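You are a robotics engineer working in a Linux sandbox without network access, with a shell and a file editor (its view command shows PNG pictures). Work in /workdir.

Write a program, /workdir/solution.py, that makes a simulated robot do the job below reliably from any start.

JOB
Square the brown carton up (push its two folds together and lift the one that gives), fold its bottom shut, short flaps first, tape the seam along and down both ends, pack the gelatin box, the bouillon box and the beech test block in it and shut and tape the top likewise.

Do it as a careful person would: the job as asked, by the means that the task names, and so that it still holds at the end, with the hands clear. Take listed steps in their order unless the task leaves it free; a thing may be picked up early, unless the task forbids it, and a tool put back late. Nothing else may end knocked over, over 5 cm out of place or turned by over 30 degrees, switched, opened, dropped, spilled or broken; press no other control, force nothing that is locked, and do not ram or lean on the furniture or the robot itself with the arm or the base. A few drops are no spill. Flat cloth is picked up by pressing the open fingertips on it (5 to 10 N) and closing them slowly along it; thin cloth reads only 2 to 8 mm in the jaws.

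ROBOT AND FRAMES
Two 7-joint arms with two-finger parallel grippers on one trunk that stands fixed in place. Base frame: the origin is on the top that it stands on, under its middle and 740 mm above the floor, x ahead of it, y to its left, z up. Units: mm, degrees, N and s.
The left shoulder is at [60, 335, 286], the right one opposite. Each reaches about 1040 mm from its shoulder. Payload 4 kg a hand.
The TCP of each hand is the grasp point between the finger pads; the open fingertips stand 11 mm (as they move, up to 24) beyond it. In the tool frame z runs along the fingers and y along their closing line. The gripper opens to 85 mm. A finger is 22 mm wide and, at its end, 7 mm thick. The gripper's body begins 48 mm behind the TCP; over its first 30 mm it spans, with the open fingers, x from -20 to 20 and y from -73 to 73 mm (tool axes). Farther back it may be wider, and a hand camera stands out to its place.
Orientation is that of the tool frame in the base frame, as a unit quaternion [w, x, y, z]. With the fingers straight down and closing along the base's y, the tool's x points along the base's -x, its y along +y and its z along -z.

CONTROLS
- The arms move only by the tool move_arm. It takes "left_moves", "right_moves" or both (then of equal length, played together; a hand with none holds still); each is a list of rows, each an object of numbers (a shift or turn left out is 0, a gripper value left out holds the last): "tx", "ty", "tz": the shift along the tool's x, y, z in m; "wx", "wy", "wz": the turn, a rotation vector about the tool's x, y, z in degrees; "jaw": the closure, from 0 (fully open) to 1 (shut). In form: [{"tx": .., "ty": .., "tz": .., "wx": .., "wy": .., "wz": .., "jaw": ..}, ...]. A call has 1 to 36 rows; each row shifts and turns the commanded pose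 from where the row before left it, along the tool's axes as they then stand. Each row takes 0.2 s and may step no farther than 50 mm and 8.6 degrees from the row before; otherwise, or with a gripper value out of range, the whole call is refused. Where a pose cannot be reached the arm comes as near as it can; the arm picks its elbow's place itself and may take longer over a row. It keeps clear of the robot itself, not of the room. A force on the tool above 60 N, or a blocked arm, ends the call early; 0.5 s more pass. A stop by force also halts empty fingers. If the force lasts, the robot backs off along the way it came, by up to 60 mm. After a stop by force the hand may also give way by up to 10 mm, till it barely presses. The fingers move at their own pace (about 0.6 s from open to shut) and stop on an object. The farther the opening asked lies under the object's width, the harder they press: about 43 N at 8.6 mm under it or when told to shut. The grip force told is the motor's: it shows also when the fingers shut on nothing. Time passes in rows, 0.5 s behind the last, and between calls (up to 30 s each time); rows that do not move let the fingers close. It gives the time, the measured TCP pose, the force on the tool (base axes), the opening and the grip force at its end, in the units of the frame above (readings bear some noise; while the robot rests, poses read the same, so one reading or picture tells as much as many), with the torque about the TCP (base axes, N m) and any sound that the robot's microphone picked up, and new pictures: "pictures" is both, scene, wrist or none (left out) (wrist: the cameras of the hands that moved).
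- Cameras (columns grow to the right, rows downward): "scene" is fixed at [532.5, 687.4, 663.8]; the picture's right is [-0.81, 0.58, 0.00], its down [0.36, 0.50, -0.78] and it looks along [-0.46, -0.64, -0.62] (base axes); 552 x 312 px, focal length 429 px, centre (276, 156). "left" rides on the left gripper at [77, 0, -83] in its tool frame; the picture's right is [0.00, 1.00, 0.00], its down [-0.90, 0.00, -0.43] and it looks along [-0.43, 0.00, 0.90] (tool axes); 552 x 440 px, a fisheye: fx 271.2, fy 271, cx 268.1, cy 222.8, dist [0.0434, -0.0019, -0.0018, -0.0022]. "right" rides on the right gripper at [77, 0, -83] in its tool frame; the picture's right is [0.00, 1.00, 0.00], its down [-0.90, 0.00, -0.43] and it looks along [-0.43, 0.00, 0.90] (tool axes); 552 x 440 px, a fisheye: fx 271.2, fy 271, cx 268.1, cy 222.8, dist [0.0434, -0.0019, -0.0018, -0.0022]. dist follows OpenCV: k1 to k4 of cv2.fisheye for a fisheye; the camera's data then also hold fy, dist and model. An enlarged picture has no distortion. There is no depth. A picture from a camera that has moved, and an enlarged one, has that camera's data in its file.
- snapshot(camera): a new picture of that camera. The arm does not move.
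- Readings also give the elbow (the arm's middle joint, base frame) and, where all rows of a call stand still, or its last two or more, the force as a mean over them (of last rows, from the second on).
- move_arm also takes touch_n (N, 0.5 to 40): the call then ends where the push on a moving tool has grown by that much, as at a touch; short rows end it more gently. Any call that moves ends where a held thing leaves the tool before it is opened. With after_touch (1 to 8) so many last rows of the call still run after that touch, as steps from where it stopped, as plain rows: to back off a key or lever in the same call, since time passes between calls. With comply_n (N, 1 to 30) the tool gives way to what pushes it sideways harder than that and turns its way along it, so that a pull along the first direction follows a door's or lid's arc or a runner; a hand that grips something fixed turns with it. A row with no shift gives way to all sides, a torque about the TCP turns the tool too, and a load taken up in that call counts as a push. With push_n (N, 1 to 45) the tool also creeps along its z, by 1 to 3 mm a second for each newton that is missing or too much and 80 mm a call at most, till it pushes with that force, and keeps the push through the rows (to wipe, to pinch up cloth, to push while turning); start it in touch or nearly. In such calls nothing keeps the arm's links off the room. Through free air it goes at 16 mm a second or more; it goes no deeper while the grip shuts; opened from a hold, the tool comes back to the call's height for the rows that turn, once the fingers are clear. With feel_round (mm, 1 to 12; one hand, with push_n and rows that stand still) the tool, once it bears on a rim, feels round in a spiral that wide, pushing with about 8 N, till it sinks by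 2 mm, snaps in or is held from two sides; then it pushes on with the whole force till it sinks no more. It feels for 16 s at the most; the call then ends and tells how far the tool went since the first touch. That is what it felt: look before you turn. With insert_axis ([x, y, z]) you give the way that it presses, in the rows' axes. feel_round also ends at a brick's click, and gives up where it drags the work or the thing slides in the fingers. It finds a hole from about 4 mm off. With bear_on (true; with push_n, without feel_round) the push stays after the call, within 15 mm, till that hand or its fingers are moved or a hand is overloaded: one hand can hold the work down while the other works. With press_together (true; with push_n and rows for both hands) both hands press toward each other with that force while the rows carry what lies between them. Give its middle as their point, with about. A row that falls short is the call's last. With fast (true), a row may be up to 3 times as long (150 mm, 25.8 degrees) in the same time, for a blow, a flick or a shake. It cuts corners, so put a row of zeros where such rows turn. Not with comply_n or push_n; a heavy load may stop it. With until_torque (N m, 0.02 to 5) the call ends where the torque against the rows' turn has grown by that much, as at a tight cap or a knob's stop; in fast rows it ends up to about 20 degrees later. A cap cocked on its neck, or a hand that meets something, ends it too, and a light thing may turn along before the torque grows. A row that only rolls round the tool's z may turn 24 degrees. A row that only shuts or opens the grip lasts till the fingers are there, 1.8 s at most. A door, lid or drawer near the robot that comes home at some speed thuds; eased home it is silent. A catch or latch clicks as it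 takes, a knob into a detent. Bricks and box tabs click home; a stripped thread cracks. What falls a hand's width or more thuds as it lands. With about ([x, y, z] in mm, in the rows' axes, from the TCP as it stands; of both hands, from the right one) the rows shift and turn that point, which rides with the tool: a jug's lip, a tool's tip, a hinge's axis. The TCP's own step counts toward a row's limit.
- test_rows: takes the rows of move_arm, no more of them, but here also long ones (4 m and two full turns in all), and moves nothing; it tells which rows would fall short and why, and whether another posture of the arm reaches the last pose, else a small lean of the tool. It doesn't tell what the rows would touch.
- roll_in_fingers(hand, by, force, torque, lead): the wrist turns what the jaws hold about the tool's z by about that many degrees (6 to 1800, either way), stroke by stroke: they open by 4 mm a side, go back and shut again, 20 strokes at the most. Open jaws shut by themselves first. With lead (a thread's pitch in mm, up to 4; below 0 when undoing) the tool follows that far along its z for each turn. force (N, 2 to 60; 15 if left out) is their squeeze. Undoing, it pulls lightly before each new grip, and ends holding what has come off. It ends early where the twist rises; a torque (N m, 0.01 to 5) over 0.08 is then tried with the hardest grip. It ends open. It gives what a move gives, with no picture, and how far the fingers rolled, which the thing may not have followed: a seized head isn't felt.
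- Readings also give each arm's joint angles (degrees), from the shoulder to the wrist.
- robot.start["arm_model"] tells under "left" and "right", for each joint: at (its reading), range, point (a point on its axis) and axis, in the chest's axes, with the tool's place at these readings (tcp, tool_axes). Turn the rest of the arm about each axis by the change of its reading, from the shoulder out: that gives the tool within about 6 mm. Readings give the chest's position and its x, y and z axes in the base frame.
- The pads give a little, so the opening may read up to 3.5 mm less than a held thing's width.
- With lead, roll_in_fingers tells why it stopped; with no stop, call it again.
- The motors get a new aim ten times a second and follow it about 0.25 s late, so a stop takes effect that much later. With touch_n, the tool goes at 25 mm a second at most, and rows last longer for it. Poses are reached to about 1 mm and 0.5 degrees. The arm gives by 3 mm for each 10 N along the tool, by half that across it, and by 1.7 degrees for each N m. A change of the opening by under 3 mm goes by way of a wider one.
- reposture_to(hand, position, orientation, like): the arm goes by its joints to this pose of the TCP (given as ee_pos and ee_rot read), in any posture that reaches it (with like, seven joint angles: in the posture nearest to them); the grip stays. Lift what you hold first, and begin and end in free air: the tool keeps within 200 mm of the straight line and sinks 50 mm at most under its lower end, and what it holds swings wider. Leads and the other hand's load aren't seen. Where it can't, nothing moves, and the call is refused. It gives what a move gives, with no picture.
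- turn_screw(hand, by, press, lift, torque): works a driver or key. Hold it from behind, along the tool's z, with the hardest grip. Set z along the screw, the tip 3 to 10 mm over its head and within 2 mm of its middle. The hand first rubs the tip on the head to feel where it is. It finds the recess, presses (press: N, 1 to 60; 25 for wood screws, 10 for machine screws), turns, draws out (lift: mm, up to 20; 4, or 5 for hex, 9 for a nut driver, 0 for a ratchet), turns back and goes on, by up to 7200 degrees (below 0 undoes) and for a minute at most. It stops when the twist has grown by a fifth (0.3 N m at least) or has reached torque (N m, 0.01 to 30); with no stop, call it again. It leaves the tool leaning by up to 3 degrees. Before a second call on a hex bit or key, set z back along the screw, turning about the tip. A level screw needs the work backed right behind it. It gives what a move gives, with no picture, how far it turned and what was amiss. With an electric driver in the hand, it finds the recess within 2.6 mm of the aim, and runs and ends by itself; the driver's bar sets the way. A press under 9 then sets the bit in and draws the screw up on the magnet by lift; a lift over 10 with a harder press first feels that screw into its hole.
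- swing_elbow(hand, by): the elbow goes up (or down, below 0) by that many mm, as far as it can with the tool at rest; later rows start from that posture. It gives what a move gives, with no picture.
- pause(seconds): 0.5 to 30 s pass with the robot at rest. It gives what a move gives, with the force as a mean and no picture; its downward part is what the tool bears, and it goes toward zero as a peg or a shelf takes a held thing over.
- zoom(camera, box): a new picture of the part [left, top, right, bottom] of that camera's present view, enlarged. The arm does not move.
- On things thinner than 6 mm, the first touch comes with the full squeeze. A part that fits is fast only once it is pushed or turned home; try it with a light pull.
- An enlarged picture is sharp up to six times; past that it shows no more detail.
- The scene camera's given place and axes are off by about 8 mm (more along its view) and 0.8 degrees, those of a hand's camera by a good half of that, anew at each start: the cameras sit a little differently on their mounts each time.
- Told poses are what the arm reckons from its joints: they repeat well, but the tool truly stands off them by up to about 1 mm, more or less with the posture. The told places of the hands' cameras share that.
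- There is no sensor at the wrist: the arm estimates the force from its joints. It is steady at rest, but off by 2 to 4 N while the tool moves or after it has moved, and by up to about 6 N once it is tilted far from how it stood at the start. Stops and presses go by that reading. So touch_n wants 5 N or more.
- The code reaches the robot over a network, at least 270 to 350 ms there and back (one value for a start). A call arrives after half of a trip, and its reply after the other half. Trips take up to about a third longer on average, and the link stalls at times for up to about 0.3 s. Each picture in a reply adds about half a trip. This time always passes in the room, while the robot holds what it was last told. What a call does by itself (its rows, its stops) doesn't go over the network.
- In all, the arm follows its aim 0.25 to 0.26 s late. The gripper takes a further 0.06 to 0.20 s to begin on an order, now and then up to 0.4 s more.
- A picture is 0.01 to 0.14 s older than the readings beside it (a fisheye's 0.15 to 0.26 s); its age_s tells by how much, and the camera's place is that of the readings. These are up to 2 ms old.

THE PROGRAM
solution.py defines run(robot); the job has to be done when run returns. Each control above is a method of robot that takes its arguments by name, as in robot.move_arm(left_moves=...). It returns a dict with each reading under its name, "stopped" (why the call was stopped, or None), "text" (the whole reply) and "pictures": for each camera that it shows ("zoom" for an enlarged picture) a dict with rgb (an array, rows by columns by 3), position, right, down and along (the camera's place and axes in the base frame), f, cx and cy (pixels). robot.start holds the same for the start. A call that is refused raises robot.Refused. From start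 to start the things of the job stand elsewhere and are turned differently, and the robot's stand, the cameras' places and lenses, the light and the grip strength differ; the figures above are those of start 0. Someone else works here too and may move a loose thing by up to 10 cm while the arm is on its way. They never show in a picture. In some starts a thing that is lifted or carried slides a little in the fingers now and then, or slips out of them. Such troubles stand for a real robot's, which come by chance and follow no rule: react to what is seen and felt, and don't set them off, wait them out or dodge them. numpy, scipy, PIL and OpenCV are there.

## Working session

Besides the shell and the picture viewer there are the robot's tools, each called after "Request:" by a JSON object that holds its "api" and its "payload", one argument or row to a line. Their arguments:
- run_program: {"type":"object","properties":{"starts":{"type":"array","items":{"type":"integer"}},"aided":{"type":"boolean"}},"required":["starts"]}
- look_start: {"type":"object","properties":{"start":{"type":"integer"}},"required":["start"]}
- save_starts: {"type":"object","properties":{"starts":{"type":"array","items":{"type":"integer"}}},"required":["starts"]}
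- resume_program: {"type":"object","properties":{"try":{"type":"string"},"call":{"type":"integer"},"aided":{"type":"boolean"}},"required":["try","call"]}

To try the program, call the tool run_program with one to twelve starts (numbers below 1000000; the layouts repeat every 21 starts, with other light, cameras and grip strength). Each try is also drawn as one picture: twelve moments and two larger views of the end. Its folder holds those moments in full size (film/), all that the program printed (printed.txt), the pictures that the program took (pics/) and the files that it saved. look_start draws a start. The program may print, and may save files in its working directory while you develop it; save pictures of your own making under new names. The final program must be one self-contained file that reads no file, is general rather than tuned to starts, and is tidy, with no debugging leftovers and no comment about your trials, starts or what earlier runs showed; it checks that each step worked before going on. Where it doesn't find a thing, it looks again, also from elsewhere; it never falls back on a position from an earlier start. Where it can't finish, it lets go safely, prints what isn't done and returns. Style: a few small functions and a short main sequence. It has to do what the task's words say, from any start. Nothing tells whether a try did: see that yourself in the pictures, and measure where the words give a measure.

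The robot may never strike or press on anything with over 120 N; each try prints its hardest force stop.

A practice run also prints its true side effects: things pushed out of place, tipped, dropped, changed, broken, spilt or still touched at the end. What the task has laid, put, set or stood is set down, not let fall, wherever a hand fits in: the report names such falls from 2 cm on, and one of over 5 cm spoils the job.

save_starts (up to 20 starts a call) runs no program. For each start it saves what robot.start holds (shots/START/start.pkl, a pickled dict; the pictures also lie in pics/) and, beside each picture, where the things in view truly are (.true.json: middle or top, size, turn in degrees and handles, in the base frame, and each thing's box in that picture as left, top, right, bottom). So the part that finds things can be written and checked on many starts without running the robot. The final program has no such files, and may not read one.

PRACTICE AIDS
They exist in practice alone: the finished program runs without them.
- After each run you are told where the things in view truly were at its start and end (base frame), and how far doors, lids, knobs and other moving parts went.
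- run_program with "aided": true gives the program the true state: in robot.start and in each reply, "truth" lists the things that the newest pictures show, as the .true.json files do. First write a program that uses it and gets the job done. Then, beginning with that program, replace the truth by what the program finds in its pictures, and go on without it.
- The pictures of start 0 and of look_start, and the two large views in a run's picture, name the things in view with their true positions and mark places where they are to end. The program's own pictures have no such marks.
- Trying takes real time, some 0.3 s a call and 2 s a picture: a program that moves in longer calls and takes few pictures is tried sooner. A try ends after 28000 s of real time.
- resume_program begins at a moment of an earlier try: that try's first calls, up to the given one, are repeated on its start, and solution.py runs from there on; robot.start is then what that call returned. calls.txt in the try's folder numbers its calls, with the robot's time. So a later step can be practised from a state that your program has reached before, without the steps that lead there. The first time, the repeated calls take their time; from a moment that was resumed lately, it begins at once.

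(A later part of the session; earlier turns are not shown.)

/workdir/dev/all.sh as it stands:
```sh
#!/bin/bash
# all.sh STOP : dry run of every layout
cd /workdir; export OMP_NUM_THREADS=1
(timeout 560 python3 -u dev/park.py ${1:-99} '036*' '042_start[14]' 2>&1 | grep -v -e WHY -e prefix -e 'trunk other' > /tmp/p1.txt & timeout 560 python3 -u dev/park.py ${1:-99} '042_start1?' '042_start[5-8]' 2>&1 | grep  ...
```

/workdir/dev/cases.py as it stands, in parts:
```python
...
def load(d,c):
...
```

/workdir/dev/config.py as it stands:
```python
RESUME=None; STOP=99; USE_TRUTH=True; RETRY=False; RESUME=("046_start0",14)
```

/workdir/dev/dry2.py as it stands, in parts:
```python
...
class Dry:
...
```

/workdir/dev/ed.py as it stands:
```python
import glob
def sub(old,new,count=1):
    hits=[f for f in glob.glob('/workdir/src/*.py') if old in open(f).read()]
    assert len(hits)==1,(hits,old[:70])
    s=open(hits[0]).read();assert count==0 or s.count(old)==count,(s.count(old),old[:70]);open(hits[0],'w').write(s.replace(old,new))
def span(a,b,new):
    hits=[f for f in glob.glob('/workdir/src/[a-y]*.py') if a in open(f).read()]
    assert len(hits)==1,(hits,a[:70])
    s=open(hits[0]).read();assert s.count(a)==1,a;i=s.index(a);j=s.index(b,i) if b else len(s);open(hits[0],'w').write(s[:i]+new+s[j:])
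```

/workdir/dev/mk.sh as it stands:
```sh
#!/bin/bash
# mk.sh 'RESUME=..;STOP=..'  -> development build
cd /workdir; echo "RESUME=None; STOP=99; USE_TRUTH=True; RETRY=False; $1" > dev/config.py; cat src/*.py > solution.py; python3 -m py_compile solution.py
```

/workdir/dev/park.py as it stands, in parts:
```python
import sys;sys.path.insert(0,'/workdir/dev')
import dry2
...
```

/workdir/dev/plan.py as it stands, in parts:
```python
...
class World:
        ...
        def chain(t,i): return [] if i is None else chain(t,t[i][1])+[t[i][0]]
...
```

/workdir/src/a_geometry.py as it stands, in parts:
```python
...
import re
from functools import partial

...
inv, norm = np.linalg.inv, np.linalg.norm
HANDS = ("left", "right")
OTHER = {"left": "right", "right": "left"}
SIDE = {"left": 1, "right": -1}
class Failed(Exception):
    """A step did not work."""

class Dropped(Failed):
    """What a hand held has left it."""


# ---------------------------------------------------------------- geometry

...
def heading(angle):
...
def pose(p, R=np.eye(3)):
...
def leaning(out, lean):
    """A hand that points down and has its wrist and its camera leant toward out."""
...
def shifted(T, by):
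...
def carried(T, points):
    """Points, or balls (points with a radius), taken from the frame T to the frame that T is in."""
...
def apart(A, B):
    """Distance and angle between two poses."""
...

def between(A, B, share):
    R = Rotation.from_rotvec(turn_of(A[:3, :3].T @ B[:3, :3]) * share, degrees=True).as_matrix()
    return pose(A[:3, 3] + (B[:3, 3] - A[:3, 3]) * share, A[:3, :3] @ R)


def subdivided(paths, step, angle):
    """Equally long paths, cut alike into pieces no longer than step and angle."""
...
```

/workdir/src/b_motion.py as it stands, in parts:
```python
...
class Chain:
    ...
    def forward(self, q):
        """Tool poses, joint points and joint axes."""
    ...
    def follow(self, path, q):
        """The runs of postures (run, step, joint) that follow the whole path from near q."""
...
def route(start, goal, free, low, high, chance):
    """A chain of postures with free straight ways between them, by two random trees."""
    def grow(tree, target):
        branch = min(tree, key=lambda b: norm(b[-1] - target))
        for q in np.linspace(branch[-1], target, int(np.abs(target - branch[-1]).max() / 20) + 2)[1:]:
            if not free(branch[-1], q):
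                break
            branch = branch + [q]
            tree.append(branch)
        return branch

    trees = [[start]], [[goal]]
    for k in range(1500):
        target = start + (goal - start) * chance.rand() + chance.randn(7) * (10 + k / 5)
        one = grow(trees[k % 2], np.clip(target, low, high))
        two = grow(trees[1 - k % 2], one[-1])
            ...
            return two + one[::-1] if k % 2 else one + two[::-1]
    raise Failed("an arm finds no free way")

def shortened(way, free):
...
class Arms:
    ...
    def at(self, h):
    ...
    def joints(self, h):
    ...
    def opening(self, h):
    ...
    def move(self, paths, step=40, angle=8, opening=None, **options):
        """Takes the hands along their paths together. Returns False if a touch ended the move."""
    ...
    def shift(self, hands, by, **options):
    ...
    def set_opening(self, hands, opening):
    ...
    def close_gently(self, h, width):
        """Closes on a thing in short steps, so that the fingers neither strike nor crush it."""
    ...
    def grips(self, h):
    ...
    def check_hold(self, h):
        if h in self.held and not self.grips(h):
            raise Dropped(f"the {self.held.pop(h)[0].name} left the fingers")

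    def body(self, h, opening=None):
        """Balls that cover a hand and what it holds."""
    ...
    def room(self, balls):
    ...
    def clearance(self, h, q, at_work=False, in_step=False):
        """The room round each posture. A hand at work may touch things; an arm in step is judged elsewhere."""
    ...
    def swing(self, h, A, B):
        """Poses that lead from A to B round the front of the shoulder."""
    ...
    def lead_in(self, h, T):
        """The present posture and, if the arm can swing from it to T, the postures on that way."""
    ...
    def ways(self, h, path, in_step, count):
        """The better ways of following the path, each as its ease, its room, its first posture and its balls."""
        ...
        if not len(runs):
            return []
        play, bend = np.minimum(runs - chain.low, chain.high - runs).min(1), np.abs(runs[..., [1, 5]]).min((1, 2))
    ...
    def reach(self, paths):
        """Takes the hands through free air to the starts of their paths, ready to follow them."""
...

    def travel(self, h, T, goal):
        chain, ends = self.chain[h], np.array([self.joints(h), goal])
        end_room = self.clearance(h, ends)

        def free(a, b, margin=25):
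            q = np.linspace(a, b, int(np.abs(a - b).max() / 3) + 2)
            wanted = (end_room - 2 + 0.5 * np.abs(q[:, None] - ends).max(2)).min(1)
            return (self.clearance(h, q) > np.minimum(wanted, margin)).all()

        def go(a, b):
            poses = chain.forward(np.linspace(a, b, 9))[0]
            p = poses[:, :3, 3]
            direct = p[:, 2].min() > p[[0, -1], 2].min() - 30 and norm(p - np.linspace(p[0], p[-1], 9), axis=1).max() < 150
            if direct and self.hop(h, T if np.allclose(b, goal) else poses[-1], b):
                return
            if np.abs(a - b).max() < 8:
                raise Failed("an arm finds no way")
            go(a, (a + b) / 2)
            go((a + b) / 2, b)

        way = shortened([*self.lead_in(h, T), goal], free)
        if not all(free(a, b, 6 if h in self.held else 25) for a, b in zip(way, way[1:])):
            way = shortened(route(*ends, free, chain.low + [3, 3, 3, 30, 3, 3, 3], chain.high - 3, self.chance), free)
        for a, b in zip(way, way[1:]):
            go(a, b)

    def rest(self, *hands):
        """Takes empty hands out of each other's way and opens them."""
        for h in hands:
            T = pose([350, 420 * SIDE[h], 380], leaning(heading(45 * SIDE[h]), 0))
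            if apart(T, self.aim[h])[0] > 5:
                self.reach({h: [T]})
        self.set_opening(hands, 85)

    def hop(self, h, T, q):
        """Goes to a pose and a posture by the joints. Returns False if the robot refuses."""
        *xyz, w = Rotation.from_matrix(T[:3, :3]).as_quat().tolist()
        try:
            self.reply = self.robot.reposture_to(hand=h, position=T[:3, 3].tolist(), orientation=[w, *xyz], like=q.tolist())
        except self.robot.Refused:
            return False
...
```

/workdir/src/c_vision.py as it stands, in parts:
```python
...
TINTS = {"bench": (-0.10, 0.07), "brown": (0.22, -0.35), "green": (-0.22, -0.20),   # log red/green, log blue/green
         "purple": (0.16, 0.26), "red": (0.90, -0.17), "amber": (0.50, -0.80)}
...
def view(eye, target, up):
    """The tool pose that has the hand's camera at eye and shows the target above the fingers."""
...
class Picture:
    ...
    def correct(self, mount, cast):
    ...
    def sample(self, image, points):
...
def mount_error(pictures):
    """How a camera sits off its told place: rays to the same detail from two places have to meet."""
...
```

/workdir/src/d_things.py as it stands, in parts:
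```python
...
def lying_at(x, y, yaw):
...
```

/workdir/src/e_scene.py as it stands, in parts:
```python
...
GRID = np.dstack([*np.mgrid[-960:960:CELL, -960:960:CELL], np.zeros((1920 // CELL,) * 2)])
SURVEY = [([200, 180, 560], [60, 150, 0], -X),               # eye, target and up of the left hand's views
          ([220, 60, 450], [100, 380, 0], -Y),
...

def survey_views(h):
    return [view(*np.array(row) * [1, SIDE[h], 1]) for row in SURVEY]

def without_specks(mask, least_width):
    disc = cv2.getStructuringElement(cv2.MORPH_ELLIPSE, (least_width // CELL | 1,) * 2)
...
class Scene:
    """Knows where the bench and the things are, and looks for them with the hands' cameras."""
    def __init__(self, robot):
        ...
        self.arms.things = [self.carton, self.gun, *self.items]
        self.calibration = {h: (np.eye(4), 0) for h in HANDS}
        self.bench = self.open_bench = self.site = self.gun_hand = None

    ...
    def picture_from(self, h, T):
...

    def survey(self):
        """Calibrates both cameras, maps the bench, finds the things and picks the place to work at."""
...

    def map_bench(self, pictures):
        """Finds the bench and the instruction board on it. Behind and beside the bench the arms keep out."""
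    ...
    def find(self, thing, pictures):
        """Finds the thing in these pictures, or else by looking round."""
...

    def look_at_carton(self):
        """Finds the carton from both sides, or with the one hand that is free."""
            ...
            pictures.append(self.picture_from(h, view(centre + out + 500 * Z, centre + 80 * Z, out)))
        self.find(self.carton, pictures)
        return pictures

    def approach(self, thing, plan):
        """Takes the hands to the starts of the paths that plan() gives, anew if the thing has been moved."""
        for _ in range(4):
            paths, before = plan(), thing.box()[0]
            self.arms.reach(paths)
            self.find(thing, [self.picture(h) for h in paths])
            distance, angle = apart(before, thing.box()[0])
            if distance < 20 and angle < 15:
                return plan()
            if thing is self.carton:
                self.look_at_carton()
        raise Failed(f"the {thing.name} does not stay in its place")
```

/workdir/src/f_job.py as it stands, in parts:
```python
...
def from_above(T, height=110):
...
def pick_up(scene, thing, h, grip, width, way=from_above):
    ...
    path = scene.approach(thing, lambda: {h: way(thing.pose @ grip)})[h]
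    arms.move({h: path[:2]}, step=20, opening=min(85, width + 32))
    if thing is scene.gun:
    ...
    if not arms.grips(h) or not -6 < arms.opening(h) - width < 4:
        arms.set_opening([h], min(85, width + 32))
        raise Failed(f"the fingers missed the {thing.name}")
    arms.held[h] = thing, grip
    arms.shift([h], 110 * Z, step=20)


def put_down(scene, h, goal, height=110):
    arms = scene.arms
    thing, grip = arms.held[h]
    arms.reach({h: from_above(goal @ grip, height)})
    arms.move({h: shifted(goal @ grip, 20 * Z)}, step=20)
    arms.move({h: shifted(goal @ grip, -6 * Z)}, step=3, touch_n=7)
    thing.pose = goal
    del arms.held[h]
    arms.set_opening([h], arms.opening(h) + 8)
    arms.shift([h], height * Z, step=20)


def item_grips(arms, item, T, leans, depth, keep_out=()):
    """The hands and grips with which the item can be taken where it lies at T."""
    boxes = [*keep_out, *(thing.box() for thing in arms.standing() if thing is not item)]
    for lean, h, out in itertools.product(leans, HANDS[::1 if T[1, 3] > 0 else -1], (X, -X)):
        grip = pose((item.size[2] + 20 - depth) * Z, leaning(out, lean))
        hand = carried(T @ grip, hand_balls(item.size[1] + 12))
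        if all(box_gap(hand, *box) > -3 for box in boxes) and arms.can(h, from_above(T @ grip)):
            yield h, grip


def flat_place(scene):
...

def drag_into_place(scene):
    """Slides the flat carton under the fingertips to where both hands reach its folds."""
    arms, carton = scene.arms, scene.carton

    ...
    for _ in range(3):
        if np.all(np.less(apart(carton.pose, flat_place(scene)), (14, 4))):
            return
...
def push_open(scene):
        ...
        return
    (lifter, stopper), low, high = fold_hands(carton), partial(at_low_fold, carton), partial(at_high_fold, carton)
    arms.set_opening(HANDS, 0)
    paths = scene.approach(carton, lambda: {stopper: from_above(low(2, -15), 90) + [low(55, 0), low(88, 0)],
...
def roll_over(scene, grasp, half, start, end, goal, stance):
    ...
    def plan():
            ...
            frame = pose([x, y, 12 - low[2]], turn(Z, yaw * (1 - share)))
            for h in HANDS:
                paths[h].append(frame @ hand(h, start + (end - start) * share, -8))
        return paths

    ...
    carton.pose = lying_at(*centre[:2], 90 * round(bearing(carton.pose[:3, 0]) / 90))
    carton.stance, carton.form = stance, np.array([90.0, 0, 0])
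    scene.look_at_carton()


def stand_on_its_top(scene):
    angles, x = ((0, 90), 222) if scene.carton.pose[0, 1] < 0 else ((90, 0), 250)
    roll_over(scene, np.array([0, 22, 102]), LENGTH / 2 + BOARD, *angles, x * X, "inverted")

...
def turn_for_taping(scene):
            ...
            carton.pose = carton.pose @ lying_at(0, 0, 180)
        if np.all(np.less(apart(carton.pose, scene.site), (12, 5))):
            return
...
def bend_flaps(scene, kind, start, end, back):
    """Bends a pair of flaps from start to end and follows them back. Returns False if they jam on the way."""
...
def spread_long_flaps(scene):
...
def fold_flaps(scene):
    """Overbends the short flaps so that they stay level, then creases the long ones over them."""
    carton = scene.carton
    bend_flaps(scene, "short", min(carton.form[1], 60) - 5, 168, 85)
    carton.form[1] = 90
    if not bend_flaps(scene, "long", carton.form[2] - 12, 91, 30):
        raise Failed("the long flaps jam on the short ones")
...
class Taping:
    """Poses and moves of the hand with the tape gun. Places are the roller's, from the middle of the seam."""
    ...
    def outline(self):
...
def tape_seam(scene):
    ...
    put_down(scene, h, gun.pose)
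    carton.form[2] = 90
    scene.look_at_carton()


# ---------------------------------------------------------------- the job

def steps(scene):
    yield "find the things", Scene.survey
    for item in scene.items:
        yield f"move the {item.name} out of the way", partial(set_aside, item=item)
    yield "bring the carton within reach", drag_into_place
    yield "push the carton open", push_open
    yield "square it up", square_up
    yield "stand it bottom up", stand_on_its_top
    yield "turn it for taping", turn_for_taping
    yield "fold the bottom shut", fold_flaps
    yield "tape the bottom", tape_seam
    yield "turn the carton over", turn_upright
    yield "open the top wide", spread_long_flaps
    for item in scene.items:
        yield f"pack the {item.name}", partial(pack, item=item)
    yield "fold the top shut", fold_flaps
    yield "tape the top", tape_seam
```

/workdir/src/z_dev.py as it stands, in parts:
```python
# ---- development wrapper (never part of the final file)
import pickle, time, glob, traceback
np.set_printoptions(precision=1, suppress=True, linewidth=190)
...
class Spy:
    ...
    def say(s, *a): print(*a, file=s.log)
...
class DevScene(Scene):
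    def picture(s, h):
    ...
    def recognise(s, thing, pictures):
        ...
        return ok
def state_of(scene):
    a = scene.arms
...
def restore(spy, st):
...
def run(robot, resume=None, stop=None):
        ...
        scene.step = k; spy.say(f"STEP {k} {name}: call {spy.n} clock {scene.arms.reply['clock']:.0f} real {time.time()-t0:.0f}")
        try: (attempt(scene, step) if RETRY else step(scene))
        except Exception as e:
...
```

```bash
cd /workdir && cat > /tmp/t.py <<'EOF'
import sys;sys.path.insert(0,'/workdir/dev')
from dry2 import *
for d in ('runs/036_start2','runs/036_start14'):
  st=pickle.load(open(f'{d}/state01.pkl','rb'));scene=restore(Spy(Dry(st['start'],st['reply'])),st);arms=scene.arms;carton=scene.carton;gun=scene.gun;h=scene.gun_hand
  for it in scene.items: arms.things.remove(it)
  arms.rest(*HANDS);carton.pose=scene.site;carton.form=np.array([90.,90,45]);ch=arms.chain[h]
  for carton.stance in ('inverted','upright'):
    for lean,x in ((68, -24),):
        grip=pose([x,0,31],leaning(X,-lean));O=Taping(scene,grip).outline();T=gun.pose@grip
        arms.held[h]=gun,grip
        for name,P in (('pick',from_above(T)),('tape',subdivided([O],40,10)[0])):
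            W=arms.ways(h,P,False,300);seen=[]
            for w in W:
                if all(np.abs(w[2]-s).max()>50 for s in seen): seen.append(w[2]);print(d[-2:],carton.stance,name,round(w[0]),round(w[1]),w[2].round())
        for lift in (110,300):
            P=arms.swing(h,shifted(T,lift*Z),shifted(O[0],90*Z));print(lift,norm(np.array(P)[:,:3]@[0,0,-310,1]-ch.points[1],axis=1).round(),[round(arms.room(carried(p,arms.body(h)))) for p in P],[len(ch.follow(P[:k],np.random.uniform(ch.low,ch.high,(100,7))*.8)) for k in range(1,10)])
        del arms.held[h]
EOF
OMP_NUM_THREADS=1 python3 /tmp/t.py
```

```text
t2 inverted pick 219 31 [-26. -90. 102. 141.  31.  54.  83.]
t2 inverted pick 204 31 [157.  87. -76. 138.  27.  52.  88.]
t2 inverted pick 195 31 [ -26.  -88.  103.  141. -150.  -53.  -94.]
t2 inverted pick 192 31 [ 156.   95.  -83.  138. -146.  -57. -103.]
t2 inverted pick 190 31 [-14. -62. 133. 140.  -3.  46. 137.]
t2 inverted pick 186 31 [  5. -50. 162. 140. 156. -54. -10.]
t2 inverted tape 229 88 [ 57.  38.  -1.  26. -29. 114. -67.]
t2 inverted tape 214 93 [ 46.  43. -53.  24.  11. 112. -78.]
110 [277. 267. 282. 327. 397. 484. 580. 681. 782.] [31, 77, 105, 33, -11, -41, -47, 79, 152] [55, 38, 33, 28, 28, 20, 18, 7, 0]
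300 [319. 336. 365. 410. 469. 539. 617. 699. 782.] [89, 126, 105, 33, -11, -3, -3, 88, 152] [65, 64, 51, 45, 43, 33, 29, 19, 0]
t2 upright pick 219 31 [-26. -90. 102. 141.  31.  54.  83.]
t2 upright pick 204 31 [157.  87. -76. 138.  27.  52.  88.]
t2 upright pick 195 31 [ -26.  -88.  103.  141. -150.  -53.  -94.]
t2 upright pick 192 31 [ 156.   95.  -83.  138. -146.  -57. -103.]
t2 upright pick 190 31 [-14. -62. 133. 140.  -3.  46. 137.]
t2 upright pick 186 31 [  5. -50. 162. 140. 156. -54. -10.]
t2 upright tape 252 80 [ 64.  33.  16.  49. -36. 101. -53.]
110 [277. 266. 274. 311. 372. 451. 540. 635. 730.] [31, 77, 105, 33, -11, -84, -69, 55, 131] [53, 27, 29, 35, 34, 27, 22, 9, 0]
300 [319. 330. 353. 389. 440. 503. 575. 652. 730.] [89, 126, 105, 33, -11, -18, -51, 64, 131] [68, 56, 44, 45, 49, 34, 46, 18, 0]
14 inverted pick 231 63 [-11. -89. 101. 129.  26.  65.  89.]
14 inverted pick 206 63 [ -12.  -92.   98.  129. -152.  -66.  -94.]
14 inverted pick 200 63 [  4. -58. 138. 129.  -7.  59. 143.]
14 inverted pick 194 62 [-134.   48.   12.  128.  145.  -77.    5.]
14 inverted pick 188 63 [171.  96. -86. 126.  31.  69.  81.]
14 inverted tape 230 89 [ 57.  38.  -1.  26. -29. 114. -67.]
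14 inverted tape 214 91 [ 46.  43. -53.  24.  11. 112. -78.]
110 [340. 340. 351. 379. 428. 499. 585. 681. 781.] [64, 65, 29, 36, -7, -16, -33, 73, 152] [37, 35, 27, 28, 29, 27, 20, 2, 0]
300 [375. 393. 415. 447. 492. 550. 620. 698. 781.] [107, 65, 29, 36, -7, 3, 11, 82, 152] [53, 45, 36, 43, 34, 30, 33, 10, 0]
14 upright pick 231 63 [-11. -89. 101. 129.  26.  65.  89.]
14 upright pick 206 63 [ -12.  -92.   98.  129. -152.  -66.  -94.]
14 upright pick 200 63 [  4. -58. 138. 129.  -7.  59. 143.]
14 upright pick 194 62 [-134.   48.   12.  128.  145.  -77.    5.]
14 upright pick 188 63 [171.  96. -86. 126.  31.  69.  81.]
14 upright tape 252 81 [ 64.  33.  16.  49. -35. 100. -53.]
110 [340. 340. 346. 366. 407. 469. 546. 635. 729.] [64, 65, 29, 36, -7, -58, -85, 49, 131] [55, 36, 35, 40, 30, 31, 18, 4, 0]
300 [375. 388. 404. 429. 466. 516. 579. 652. 729.] [107, 65, 29, 36, -7, 3, -41, 58, 131] [47, 47, 36, 47, 39, 41, 33, 8, 0]
```

```bash
cd /workdir && cp -r src /tmp/src_bak && cat > /tmp/e.py <<'EOF'
import sys;sys.path.insert(0,'/workdir/dev')
from ed import *
sub('''def between(A, B, share):''','''def near(A, B, distance, angle):
    return np.less(apart(A, B), (distance, angle)).all()


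def between(A, B, share):''')
sub('np.all(np.less(apart(carton.pose, flat_place(scene)), (14, 4)))','near(carton.pose, flat_place(scene), 14, 4)')
sub('np.all(np.less(apart(carton.pose, scene.site), (12, 5)))','near(carton.pose, scene.site, 12, 5)')
span('    def travel(self, h, T, goal):','    def hop(self, h, T, q):','''    def travel(self, h, T, goal):
        """Goes to the pose T in the posture goal, by a wider way if the robot refuses one."""
        for margin in (25, 45, 65):
            way = self.free_way(h, T, goal, margin)
            if all(self.glide(h, a, b, T if np.allclose(b, goal) else None) for a, b in zip(way, way[1:])):
                return
        raise Failed(f"the {h} arm finds no way")

    def free_way(self, h, T, goal, margin):
        """Postures from the present one to the goal, with free straight ways between them."""
        chain, ends = self.chain[h], np.array([self.joints(h), goal])
        end_room = self.clearance(h, ends)

        def free(a, b, margin=margin):
            q = np.linspace(a, b, int(np.abs(a - b).max() / 3) + 2)
            wanted = (end_room - 2 + 0.5 * np.abs(q[:, None] - ends).max(2)).min(1)
            return (self.clearance(h, q) > np.minimum(wanted, margin)).all()

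        def length(way):
            q = np.vstack([np.linspace(a, b, 8) for a, b in zip(way, way[1:])])
            return norm(np.diff(chain.forward(q)[0][:, :3, 3], axis=0), axis=1).sum()

        way = shortened([*self.lead_in(h, T), goal], free)
        if all(free(a, b, margin - 19 * (h in self.held)) for a, b in zip(way, way[1:])):
            return way
        limits = chain.low + [3, 3, 3, 20, 3, 3, 3], chain.high - 3
        routes = (route(*ends, free, *limits, self.chance) for _ in range(8 if h in self.held else 3))
        routes = [shortened(way, free) for way in itertools.takewhile(len, routes)]
        if not routes:
            raise Failed(f"the {h} arm finds no free way")
        return min(routes, key=length)

    def glide(self, h, a, b, T=None):
        """Goes from one posture to another in hops that the robot accepts. Returns False if there are none."""
        poses = self.chain[h].forward(np.linspace(a, b, 9))[0]
        p = poses[:, :3, 3]
        direct = p[:, 2].min() > p[[0, -1], 2].min() - 30 and norm(p - np.linspace(p[0], p[-1], 9), axis=1).max() < 150
        if direct and self.hop(h, poses[-1] if T is None else T, b):
            return True
        return np.abs(a - b).max() > 8 and self.glide(h, a, (a + b) / 2) and self.glide(h, (a + b) / 2, b, T)

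    def rest(self, *hands):
        """Takes those of the hands that are empty out of the way and opens them."""
        hands = [h for h in hands if h not in self.held]
        for h in hands:
            T = pose([350, 420 * SIDE[h], 380], leaning(heading(45 * SIDE[h]), 0))
            if not near(T, self.aim[h], 5, 5):
                self.reach({h: [T]})
        self.set_opening(hands, 85)

''')
sub('''    raise Failed("an arm finds no free way")''','''    return []''')
sub('''"""A chain of postures with free straight ways between them, by two random trees."""''','''"""A chain of postures with free straight ways between them, by two random trees. It is empty if they never meet."""''')
span('''class Dropped(Failed):''','# ---------------------------------------------------------------- geometry','')
sub('raise Dropped(','raise Failed(')
# scene
span('''    def survey(self):''','''    def map_bench''','''    def look_round(self, h):
        self.arms.rest(OTHER[h])
        return [self.picture_from(h, view(*np.array(row) * [1, SIDE[h], 1])) for row in SURVEY]

    def survey(self):
        """Calibrates both cameras, maps the bench, finds the things and picks the place to work at."""
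        arms, pictures = self.arms, []
        arms.move({h: shifted(arms.aim[h], (400 - arms.aim[h][2, 3]) * Z) for h in HANDS})
        for h in sorted(HANDS, key=lambda h: SIDE[h] * arms.aim[h][1, 3]):
            self.calibration[h] = np.eye(4), 0
            own = self.look_round(h)
            self.calibration[h] = mount_error(own), colour_cast(own[0])
            pictures += [p.correct(*self.calibration[h]) for p in own]
        self.take_stock(pictures)

    def take_stock(self, pictures):
        self.map_bench(pictures)
        self.find_all(pictures)
        self.gun_hand = "left" if self.gun.pose[1, 3] > 0 else "right"
        self.site = lying_at(230, -88, 0) if self.gun_hand == "left" else lying_at(236, 88, -90)

''')
span('def survey_views(h):','def without_specks','''def colour_cast(picture):
    """By how much the bench's tint in this picture differs from its own."""
    tints = picture.sample(picture.tint, GRID)[(norm(GRID - 100 * X, axis=2) < 280) & (picture.sample(picture.clear, GRID) == 1)]
    bluer_half = tints[np.argsort(tints @ [1, -1])[:len(tints) // 2]]
    return np.median(bluer_half, 0) - TINTS["bench"]


''')
sub('''        self.calibration = {h: (np.eye(4), 0) for h in HANDS}
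''','''        self.arms.furniture = [(pose(out * (reach + 1000)), np.array([1000, 1000, height])) for out, reach, height in UNSEEN]
        self.calibration = {}
''')
sub('''SURVEY = [(''','''UNSEEN = [(X, 610, 2000), (-X, 90, 2000), (Y, 700, 2000), (-Y, 700, 2000), (X, 380, 280)]   # side, distance, height
SURVEY = [(''')
span('''        for h in HANDS:
            if h not in self.arms.held:
                self.arms.rest(OTHER[h])''','''    def look_at_carton''','''        if not any(self.recognise(thing, self.look_round(h)) for h in HANDS if h not in self.arms.held):
            raise Failed(f"the {thing.name} is nowhere to be seen")

    def find_all(self, pictures):
        for thing in self.arms.things:
            self.find(thing, pictures)

''')
span('''        self.find(self.carton, pictures)
        return pictures''',None,'''        self.find(self.carton, pictures)

    def approach(self, thing, plan):
        """Takes the hands to the starts of the paths that plan() gives, and makes sure that the thing is still there."""
        paths, place, form = plan(), thing.pose, thing.form
        self.arms.reach(paths)
        seen = self.recognise(thing, [self.picture(h) for h in paths]) and near(place, thing.pose, 15, 10)
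        if thing is self.carton:
            thing.pose, thing.form = place, form                # from so near it is seen less well than before
            if not seen:
                self.look_at_carton()
                if seen := near(place, thing.pose, 15, 10):
                    self.arms.reach(plan())
        if not seen:
            raise Failed(f"the {thing.name} is not where it was")
        return plan()


''')
# job
span('''    arms.move({h: path[:2]}, step=20, opening=min(85, width + 32))''','''def item_grips''','''    arms.set_opening([h], min(85, width + 32))
    if not arms.move({h: path[:2]}, step=10, touch_n=12):
        raise Failed(f"the fingers came down on something at the {thing.name}")
    if thing is scene.gun:
        arms.set_opening([h], 0)
    else:
        arms.close_gently(h, width)
    if not arms.grips(h) or not -6 < arms.opening(h) - width < 4:
        raise Failed(f"the fingers missed the {thing.name}")
    arms.held[h] = thing, grip
    arms.shift([h], 110 * Z, step=20)


def put_down(scene, h, goal, height=110):
    arms = scene.arms
    thing, grip = arms.held[h]
    arms.reach({h: from_above(goal @ grip, height)})
    if not arms.move({h: shifted(goal @ grip, 22 * Z)}, step=10, touch_n=12):
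        arms.move({h: shifted(goal @ grip, height * Z)}, step=20)
        raise Failed(f"the {thing.name} came down on something")
    arms.move({h: shifted(goal @ grip, -6 * Z)}, step=3, touch_n=7)
    thing.pose = goal
    del arms.held[h]
    arms.set_opening([h], arms.opening(h) + 8)
    arms.shift([h], height * Z, step=20)


''')
sub('''        return
    (lifter, stopper), low, high''','''        return
    drag_into_place(scene)
    (lifter, stopper), low, high''')
sub('''    carton.stance, carton.form = stance, np.array([90.0, 0, 0])
    scene.look_at_carton()
''','''    carton.stance, carton.form = stance, np.array([90.0, 0, 0])
    scene.look_at_carton()
    if abs(carton.form[2]) > 35:
        raise Failed("the carton does not stand with its open flaps up")
''')
sub('''    carton = scene.carton
    bend_flaps(scene, "short"''','''    carton = scene.carton
    if carton.form[2] > 15:
        spread_long_flaps(scene)
    bend_flaps(scene, "short"''')
sub('''    carton.form[2] = 90
    scene.look_at_carton()
''','''    carton.form[2] = 90
    scene.look_at_carton()
    if carton.form[2] < 75:
        raise Failed("the tape does not hold the flaps")
''')
span('# ---------------------------------------------------------------- the job',None,'')
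open('/workdir/src/g_main.py','w').write('''# ---------------------------------------------------------------- the job

def steps(scene):
    yield "find the things", Scene.survey
    for item in scene.items:
        yield f"move the {item.name} out of the way", partial(set_aside, item=item)
    yield "bring the carton within reach", drag_into_place
    yield "push the carton open", push_open
    yield "square it up", square_up
    yield "stand it bottom up", stand_on_its_top
    yield "turn it for taping", turn_for_taping
    yield "fold the bottom shut", fold_flaps
    yield "tape the bottom", tape_seam
    yield "turn the carton over", turn_upright
    yield "open the top wide", spread_long_flaps
    for item in scene.items:
        yield f"pack the {item.name}", partial(pack, item=item)
    yield "fold the top shut", fold_flaps
    yield "tape the top", tape_seam


def let_go(scene):
    """Draws empty hands back, returns what a hand holds to where it took it, and rests the arms."""
    arms = scene.arms
    for h in HANDS:
        if h not in arms.held:
            if arms.reply[h + "_finger_force"] > 2.5:
                arms.set_opening([h], min(85, arms.opening(h) + 12))
            with suppress(Failed):
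                arms.shift([h], -70 * arms.aim[h][:3, 2], step=10)
    arms.rest(*HANDS)
    for h, (thing, _) in list(arms.held.items()):
        put_down(scene, h, thing.pose)
    arms.rest(*HANDS)


def attempt(scene, step, tries=4):
    """Does a step. After a mishap it lets go, looks where everything is, and begins the step anew."""
    for _ in range(tries - 1):
        try:
            return step(scene)
        except (Failed, scene.robot.Refused) as mishap:
            print(f"Trying again: {mishap}.")
            let_go(scene)
            if scene.site is not None:
                scene.find_all([picture for h in HANDS for picture in scene.look_round(h)])
    return step(scene)


def run(robot):
    scene = Scene(robot)
    to_do = list(steps(scene))
    try:
        while to_do:
            attempt(scene, to_do[0][1])
            del to_do[0]
    except (Failed, robot.Refused) as mishap:
        print(f"Gave up: {mishap}. Not done: {'; '.join(name for name, _ in to_do)}.")
    with suppress(Failed, robot.Refused):
        let_go(scene)
''')
sub('from functools import partial','from contextlib import suppress\nfrom functools import partial')
EOF
python3 /tmp/e.py; bash dev/all.sh | sed -E 's/\| (gel|bou|bee) [^|]*//g'
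```

```text
_start0 | tap l45 z432 | tap l45 z470 reached 18 call 363 clock 947 real 27
start12 | tap l45 z432 | tap l45 z551 reached 18 call 355 clock 937 real 43
start14 | tap r68 z670 | tap r45 z481 reached 18 call 399 clock 1041 real 73
start16 | tap l45 z432 | tap l45 z463 reached 18 call 345 clock 900 real 29
start19 | tap l45 z432 | tap l45 z404 reached 18 call 370 clock 978 real 37
_start2 | tap r68 z482 | tap r58 z469 reached 18 call 384 clock 1008 real 48
_start3 | tap l45 z432 | tap l45 z443 reached 18 call 373 clock 965 real 34
_start9 | tap l45 z432 | tap l45 z669 reached 18 call 366 clock 962 real 28
_start1 | tap l45 z447 | tap l45 z470 reached 18 call 361 clock 944 real 29
_start4 | tap l45 z432 | tap l45 z589 reached 18 call 357 clock 954 real 34
start10 | tap l45 z432 | tap l45 z493 reached 18 call 357 clock 940 real 30
start11 | tap l45 z597 | tap l45 z463 reached 18 call 349 clock 928 real 28
start13 | tap l45 z581 | tap l45 z550 reached 18 call 361 clock 959 real 44
start15 | tap l45 z560 | tap l45 z538 reached 18 call 358 clock 937 real 30
start17 | tap l45 z432 | tap l45 z358 reached 18 call 352 clock 935 real 29
start18 | tap l45 z432 | tap l45 z415 reached 18 call 355 clock 937 real 38
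_start5 | tap l45 z460 | tap l45 z539 reached 18 call 369 clock 990 real 101
_start6 | tap l45 z526 | tap l45 z453 reached 18 call 361 clock 964 real 29
_start7 | tap l45 z432 | tap l45 z439 reached 18 call 358 clock 941 real 28
_start8 | tap l45 z432 | tap l45 z417 reached 18 call 355 clock 936 real 26
```

```bash
cd /workdir && python3 - <<'EOF'
import sys;sys.path.insert(0,'/workdir/dev')
from ed import *
sub("try: (attempt(scene, step) if RETRY else step(scene))","try: attempt(scene, step, 1 if spy.dry else RETRY or 1)")
sub("def state_of(scene):","_let_go = let_go\ndef let_go(scene):\n    scene.robot.say('MISHAP', repr(sys.exc_info()[1])); _let_go(scene)\ndef state_of(scene):")
sub("import pickle, time, glob, traceback","import pickle, time, glob, traceback, sys")
EOF
bash dev/mk.sh 'USE_TRUTH=False;RETRY=2'
```

```text
(no output)
```

Request:
{"api": "run_program", "payload": {
  "starts": [0,3,12,2],
  "aided": true
}}

```text
start 0: the program ran to its end; ended at 1005 s after 356 calls; force stops 1, the hardest at 84 N; side effects: loan carton left is still touched; loan carton left top is still touched; picture: runs/047_start0/film.png
truly, at the start (base frame, mm): brown carton middle [142.0, 80.0, 2.0], turned 90.0 degrees; gelatin box middle [57.0, -193.0, 15.0], turned -5.0 degrees; brown carton inside top [187.0, 80.0, 79.0], turned 90.0 degrees; bouillon box middle [163.0, -244.0, 16.0], turned 6.0 degrees; beech test block middle [262.0, -197.0, 18.0], turned 138.0 degrees; brown carton front bottom flap middle [231.0, 80.0, 2.0], turned to 0.0 degrees (shut 90.0, open 0.0); brown carton back bottom flap middle [231.0, 230.0, 11.0], turned to 0.0 degrees (shut 90.0, open 0.0); brown carton left bottom flap middle [227.0, 45.0, 8.0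], turned to 0.0 degrees (shut 90.0, open 0.0); brown carton right bottom flap middle [227.0, 265.0, 4.0], turned to -0.0 degrees (shut 90.0, open 0.0)
truly, at the end (base frame, mm): brown carton middle [112.0, -145.0, 114.0], turned -148.0 degrees; gelatin box middle [16.0, -160.0, 15.0], turned 135.0 degrees; brown carton inside top [201.0, -144.0, 113.0], turned -148.0 degrees; bouillon box middle [257.0, -368.0, 16.0], turned 0.0 degrees; beech test block middle [-63.0, -191.0, 18.0], turned 135.0 degrees; brown carton left top flap middle [136.0, -34.0, 214.0], turned to 18.0 degrees (shut 90.0, open 0.0); brown carton left wall middle [179.0, -105.0, 225.0], turned to 90.4 degrees (shut 90.0, open 0.0); brown carton left bottom flap middle [204.0, -147.0, 187.0], turned to 86.9 degrees (shut 90.0, open 0.0); brown carton front top flap middle [66.0, -69.0, 113.0], turned to 0.1 degrees (shut 90.0, open 0.0); brown carton front bottom flap middle [176.0, -193.0, 113.0], turned to 51.9 degrees (shut 90.0, open 0.0); brown carton back top flap middle [198.0, 10.0, 114.0], turned to 0.4 degrees (shut 90.0, open 0.0); brown carton back bottom flap middle [262.0, -147.0, 114.0], turned to 42.8 degrees (shut 90.0, open 0.0); brown carton back wall middle [244.0, -66.0, 114.0], turned to 89.6 degrees (shut 90.0, open 0.0); brown carton right bottom flap middle [202.0, -148.0, 40.0], turned to 87.5 degrees (shut 90.0, open 0.0); brown carton right top flap middle [134.0, -33.0, 3.0], turned to 1.3 degrees (shut 90.0, open 0.0); brown carton right wall middle [177.0, -106.0, 2.0], turned to 90.4 degrees (shut 90.0, open 0.0)
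truly, parts that move: brown carton front bottom flap turns from 90 (shut) to 0 (open) degrees: 0 at the start, -0.2 to 90.3 on the way, 51.9 at the end; brown carton back bottom flap turns from 90 (shut) to 0 (open) degrees: 0 at the start, 0 to 87.4 on the way, 42.8 at the end; brown carton left bottom flap turns from 90 (shut) to 0 (open) degrees: 0 at the start, 0 to 165.3 on the way, 86.9 at the end; brown carton right bottom flap turns from 90 (shut) to 0 (open) degrees: -0 at the start, -0 to 161 on the way, 87.5 at the end; brown carton back wall turns from 90 (shut) to 0 (open) degrees: 178 at the start, 45 to 178 on the way, 89.6 at the end; brown carton left wall turns from 90 (shut) to 0 (open) degrees: 2 at the start, 2 to 135 on the way, 90.4 at the end; brown carton right wall turns from 90 (shut) to 0 (open) degrees: 2 at the start, 2 to 135 on the way, 90.4 at the end; brown carton back top flap turns from 90 (shut) to 0 (open) degrees: 0 at the start, 0 to 1.7 on the way, 0.4 at the end
Trying again: the carton is not where it was.
FAILED 12 open the top wide Failed('a move ended early (stopped in row 4 (right hand): the force on the tool passed its limit at 84 N (the readings are from after the stop); the commanded pose is now the measured one)')
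reached 12 call 351 clock 1005 real 1427

start 3: the program ran to its end; ended at 568 s after 171 calls; force stops 0; side effects: none; picture: runs/047_start3/film.png
truly, at the start (base frame, mm): brown carton middle [44.0, 157.0, 2.0], turned 135.0 degrees; gelatin box middle [281.0, -80.0, 15.0], turned -57.0 degrees; brown carton inside top [75.0, 189.0, 79.0], turned 135.0 degrees; bouillon box middle [110.0, -178.0, 16.0], turned 50.0 degrees; beech test block middle [321.0, 47.0, 18.0], turned -176.0 degrees; brown carton left bottom flap middle [129.0, 192.0, 8.0], turned to 0.0 degrees (shut 90.0, open 0.0); brown carton left wall middle [69.0, 132.0, 8.0], turned to 2.0 degrees (shut 90.0, open 0.0)
truly, at the end (base frame, mm): brown carton middle [245.0, -36.0, 2.0], turned 129.0 degrees; gelatin box middle [417.0, -97.0, 15.0], turned 0.0 degrees; brown carton inside top [280.0, -8.0, 79.0], turned 129.0 degrees; bouillon box middle [16.0, -176.0, 16.0], turned 135.0 degrees; beech test block middle [425.0, -2.0, 18.0], turned -78.0 degrees; brown carton left bottom flap middle [334.0, -10.0, 8.0], turned to 0.2 degrees (shut 90.0, open 0.0); brown carton front bottom flap middle [315.0, 20.0, 2.0], turned to 0.1 degrees (shut 90.0, open 0.0); brown carton back bottom flap middle [221.0, 137.0, 11.0], turned to 0.0 degrees (shut 90.0, open 0.0)
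truly, parts that move: brown carton left bottom flap turns from 90 (shut) to 0 (open) degrees: 0 at the start, 0 to 0.2 on the way, 0.2 at the end; brown carton left wall turns from 90 (shut) to 0 (open) degrees: 2 at the start, 2 to 2 on the way, 2 at the end; brown carton front bottom flap turns from 90 (shut) to 0 (open) degrees: 0 at the start, 0 to 0.1 on the way, 0.1 at the end; brown carton left top flap turns from 90 (shut) to 0 (open) degrees: 0 at the start, 0 to 0 on the way, 0 at the end; brown carton back bottom flap turns from 90 (shut) to 0 (open) degrees: 0 at the start, 0 to 0 on the way, 0 at the end; brown carton front top flap turns from 90 (shut) to 0 (open) degrees: 0 at the start, 0 to 0.1 on the way, 0.1 at the end; brown carton back top flap turns from 90 (shut) to 0 (open) degrees: 0 at the start, 0 to 0 on the way, 0 at the end; brown carton back wall turns from 90 (shut) to 0 (open) degrees: 178 at the start, 178 to 178 on the way, 178 at the end
Trying again: the flat carton does not follow the fingers.
FAILED 4 bring the carton within reach Failed('the flat carton does not follow the fingers')
reached 4 call 171 clock 567 real 710

start 12: the program ran to its end; ended at 470 s after 165 calls; force stops 0; side effects: none; picture: runs/047_start12/film.png
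truly, at the start (base frame, mm): brown carton middle [99.0, 123.0, 2.0], turned 123.0 degrees; gelatin box middle [85.0, -157.0, 15.0], turned 148.0 degrees; brown carton inside top [137.0, 147.0, 79.0], turned 123.0 degrees; bouillon box middle [300.0, -28.0, 16.0], turned 61.0 degrees; beech test block middle [194.0, -123.0, 18.0], turned 129.0 degrees; brown carton left bottom flap middle [190.0, 140.0, 8.0], turned to 0.0 degrees (shut 90.0, open 0.0); brown carton front bottom flap middle [174.0, 172.0, 2.0], turned to 0.0 degrees (shut 90.0, open 0.0); brown carton left wall middle [119.0, 94.0, 8.0], turned to 2.0 degrees (shut 90.0, open 0.0); brown carton back bottom flap middle [92.0, 297.0, 11.0], turned to 0.0 degrees (shut 90.0, open 0.0)
truly, at the end (base frame, mm): brown carton middle [231.0, -59.0, 2.0], turned 107.0 degrees; gelatin box middle [423.0, -98.0, 15.0], turned -175.0 degrees; brown carton inside top [273.0, -46.0, 79.0], turned 107.0 degrees; bouillon box middle [417.0, -16.0, 16.0], turned 180.0 degrees; beech test block middle [32.0, -176.0, 18.0], turned 90.0 degrees; brown carton back bottom flap middle [272.0, 110.0, 11.0], turned to 0.0 degrees (shut 90.0, open 0.0); brown carton back wall middle [187.0, 84.0, 11.0], turned to 178.0 degrees (shut 90.0, open 0.0)
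truly, parts that move: brown carton left bottom flap turns from 90 (shut) to 0 (open) degrees: 0 at the start, 0 to 0 on the way, 0 at the end; brown carton front bottom flap turns from 90 (shut) to 0 (open) degrees: 0 at the start, 0 to 0.1 on the way, 0.1 at the end; brown carton left wall turns from 90 (shut) to 0 (open) degrees: 2 at the start, 2 to 2 on the way, 2 at the end; brown carton back bottom flap turns from 90 (shut) to 0 (open) degrees: 0 at the start, 0 to 0 on the way, 0 at the end; brown carton left top flap turns from 90 (shut) to 0 (open) degrees: 0 at the start, 0 to 0 on the way, 0 at the end; brown carton back wall turns from 90 (shut) to 0 (open) degrees: 178 at the start, 178 to 178 on the way, 178 at the end; brown carton front top flap turns from 90 (shut) to 0 (open) degrees: 0 at the start, 0 to 0.1 on the way, 0.1 at the end; brown carton back top flap turns from 90 (shut) to 0 (open) degrees: 0 at the start, 0 to 0 on the way, 0 at the end
Trying again: the flat carton does not follow the fingers.
FAILED 4 bring the carton within reach Failed('the flat carton does not follow the fingers')
reached 4 call 165 clock 469 real 603

start 2: the program ran to its end; ended at 385 s after 128 calls; force stops 0; side effects: none; picture: runs/047_start2/film.png
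truly, at the start (base frame, mm): brown carton middle [164.0, -35.0, 2.0], turned -85.0 degrees; gelatin box middle [317.0, 240.0, 15.0], turned 72.0 degrees; brown carton inside top [120.0, -39.0, 79.0], turned -85.0 degrees; bouillon box middle [62.0, 139.0, 16.0], turned 95.0 degrees; beech test block middle [119.0, 230.0, 18.0], turned 38.0 degrees; carton leaflet middle [514.0, -6.0, 133.0], turned -89.0 degrees; brown carton front top flap middle [253.0, -27.0, 2.0], turned to 0.0 degrees (shut 90.0, open 0.0); brown carton left top flap middle [246.0, 8.0, 8.0], turned to 0.0 degrees (shut 90.0, open 0.0); brown carton back top flap middle [266.0, -176.0, 11.0], turned to 0.0 degrees (shut 90.0, open 0.0); brown carton left wall middle [161.0, 0.0, 8.0], turned to 2.0 degrees (shut 90.0, open 0.0); brown carton back wall middle [177.0, -184.0, 11.0], turned to 178.0 degrees (shut 90.0, open 0.0); brown carton left bottom flap middle [76.0, -8.0, 8.0], turned to 0.0 degrees (shut 90.0, open 0.0)
truly, at the end (base frame, mm): brown carton middle [204.0, 65.0, 2.0], turned -87.0 degrees; gelatin box middle [352.0, 273.0, 15.0], turned -90.0 degrees; brown carton inside top [160.0, 63.0, 79.0], turned -87.0 degrees; bouillon box middle [15.0, 176.0, 16.0], turned -135.0 degrees; beech test block middle [240.0, 371.0, 18.0], turned 180.0 degrees; brown carton back top flap middle [299.0, -64.0, 74.0], turned to 0.0 degrees (shut 90.0, open 0.0); brown carton back wall middle [211.0, -68.0, 74.0], turned to 152.7 degrees (shut 90.0, open 0.0); brown carton right top flap middle [297.0, -108.0, 36.0], turned to -0.0 degrees (shut 90.0, open 0.0); carton leaflet middle [514.0, -6.0, 133.0], turned -89.0 degrees; brown carton back bottom flap middle [122.0, -72.0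, 74.0], turned to 0.0 degrees (shut 90.0, open 0.0); brown carton right bottom flap middle [128.0, -116.0, 36.0], turned to -0.0 degrees (shut 90.0, open 0.0); brown carton left top flap middle [287.0, 113.0, 40.0], turned to 0.0 degrees (shut 90.0, open 0.0); brown carton front top flap middle [293.0, 69.0, 2.0], turned to 0.3 degrees (shut 90.0, open 0.0); brown carton left wall middle [202.0, 110.0, 40.0], turned to 27.3 degrees (shut 90.0, open 0.0)
truly, parts that move: brown carton front top flap turns from 90 (shut) to 0 (open) degrees: 0 at the start, 0 to 0.3 on the way, 0.3 at the end; brown carton left top flap turns from 90 (shut) to 0 (open) degrees: 0 at the start, 0 to 0 on the way, 0 at the end; brown carton back top flap turns from 90 (shut) to 0 (open) degrees: 0 at the start, 0 to 0 on the way, 0 at the end; brown carton left wall turns from 90 (shut) to 0 (open) degrees: 2 at the start, 2 to 27.3 on the way, 27.3 at the end; brown carton back wall turns from 90 (shut) to 0 (open) degrees: 178 at the start, 152.7 to 178 on the way, 152.7 at the end; brown carton left bottom flap turns from 90 (shut) to 0 (open) degrees: 0 at the start, 0 to 0 on the way, 0 at the end; brown carton back bottom flap turns from 90 (shut) to 0 (open) degrees: 0 at the start, 0 to 0 on the way, 0 at the end; brown carton front bottom flap turns from 90 (shut) to 0 (open) degrees: 0 at the start, 0 to 0.1 on the way, 0.1 at the end
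Trying again: no arm can reach a flap to pin.
FAILED 6 square it up Failed('no arm can reach a flap to pin')
reached 6 call 128 clock 385 real 513
```

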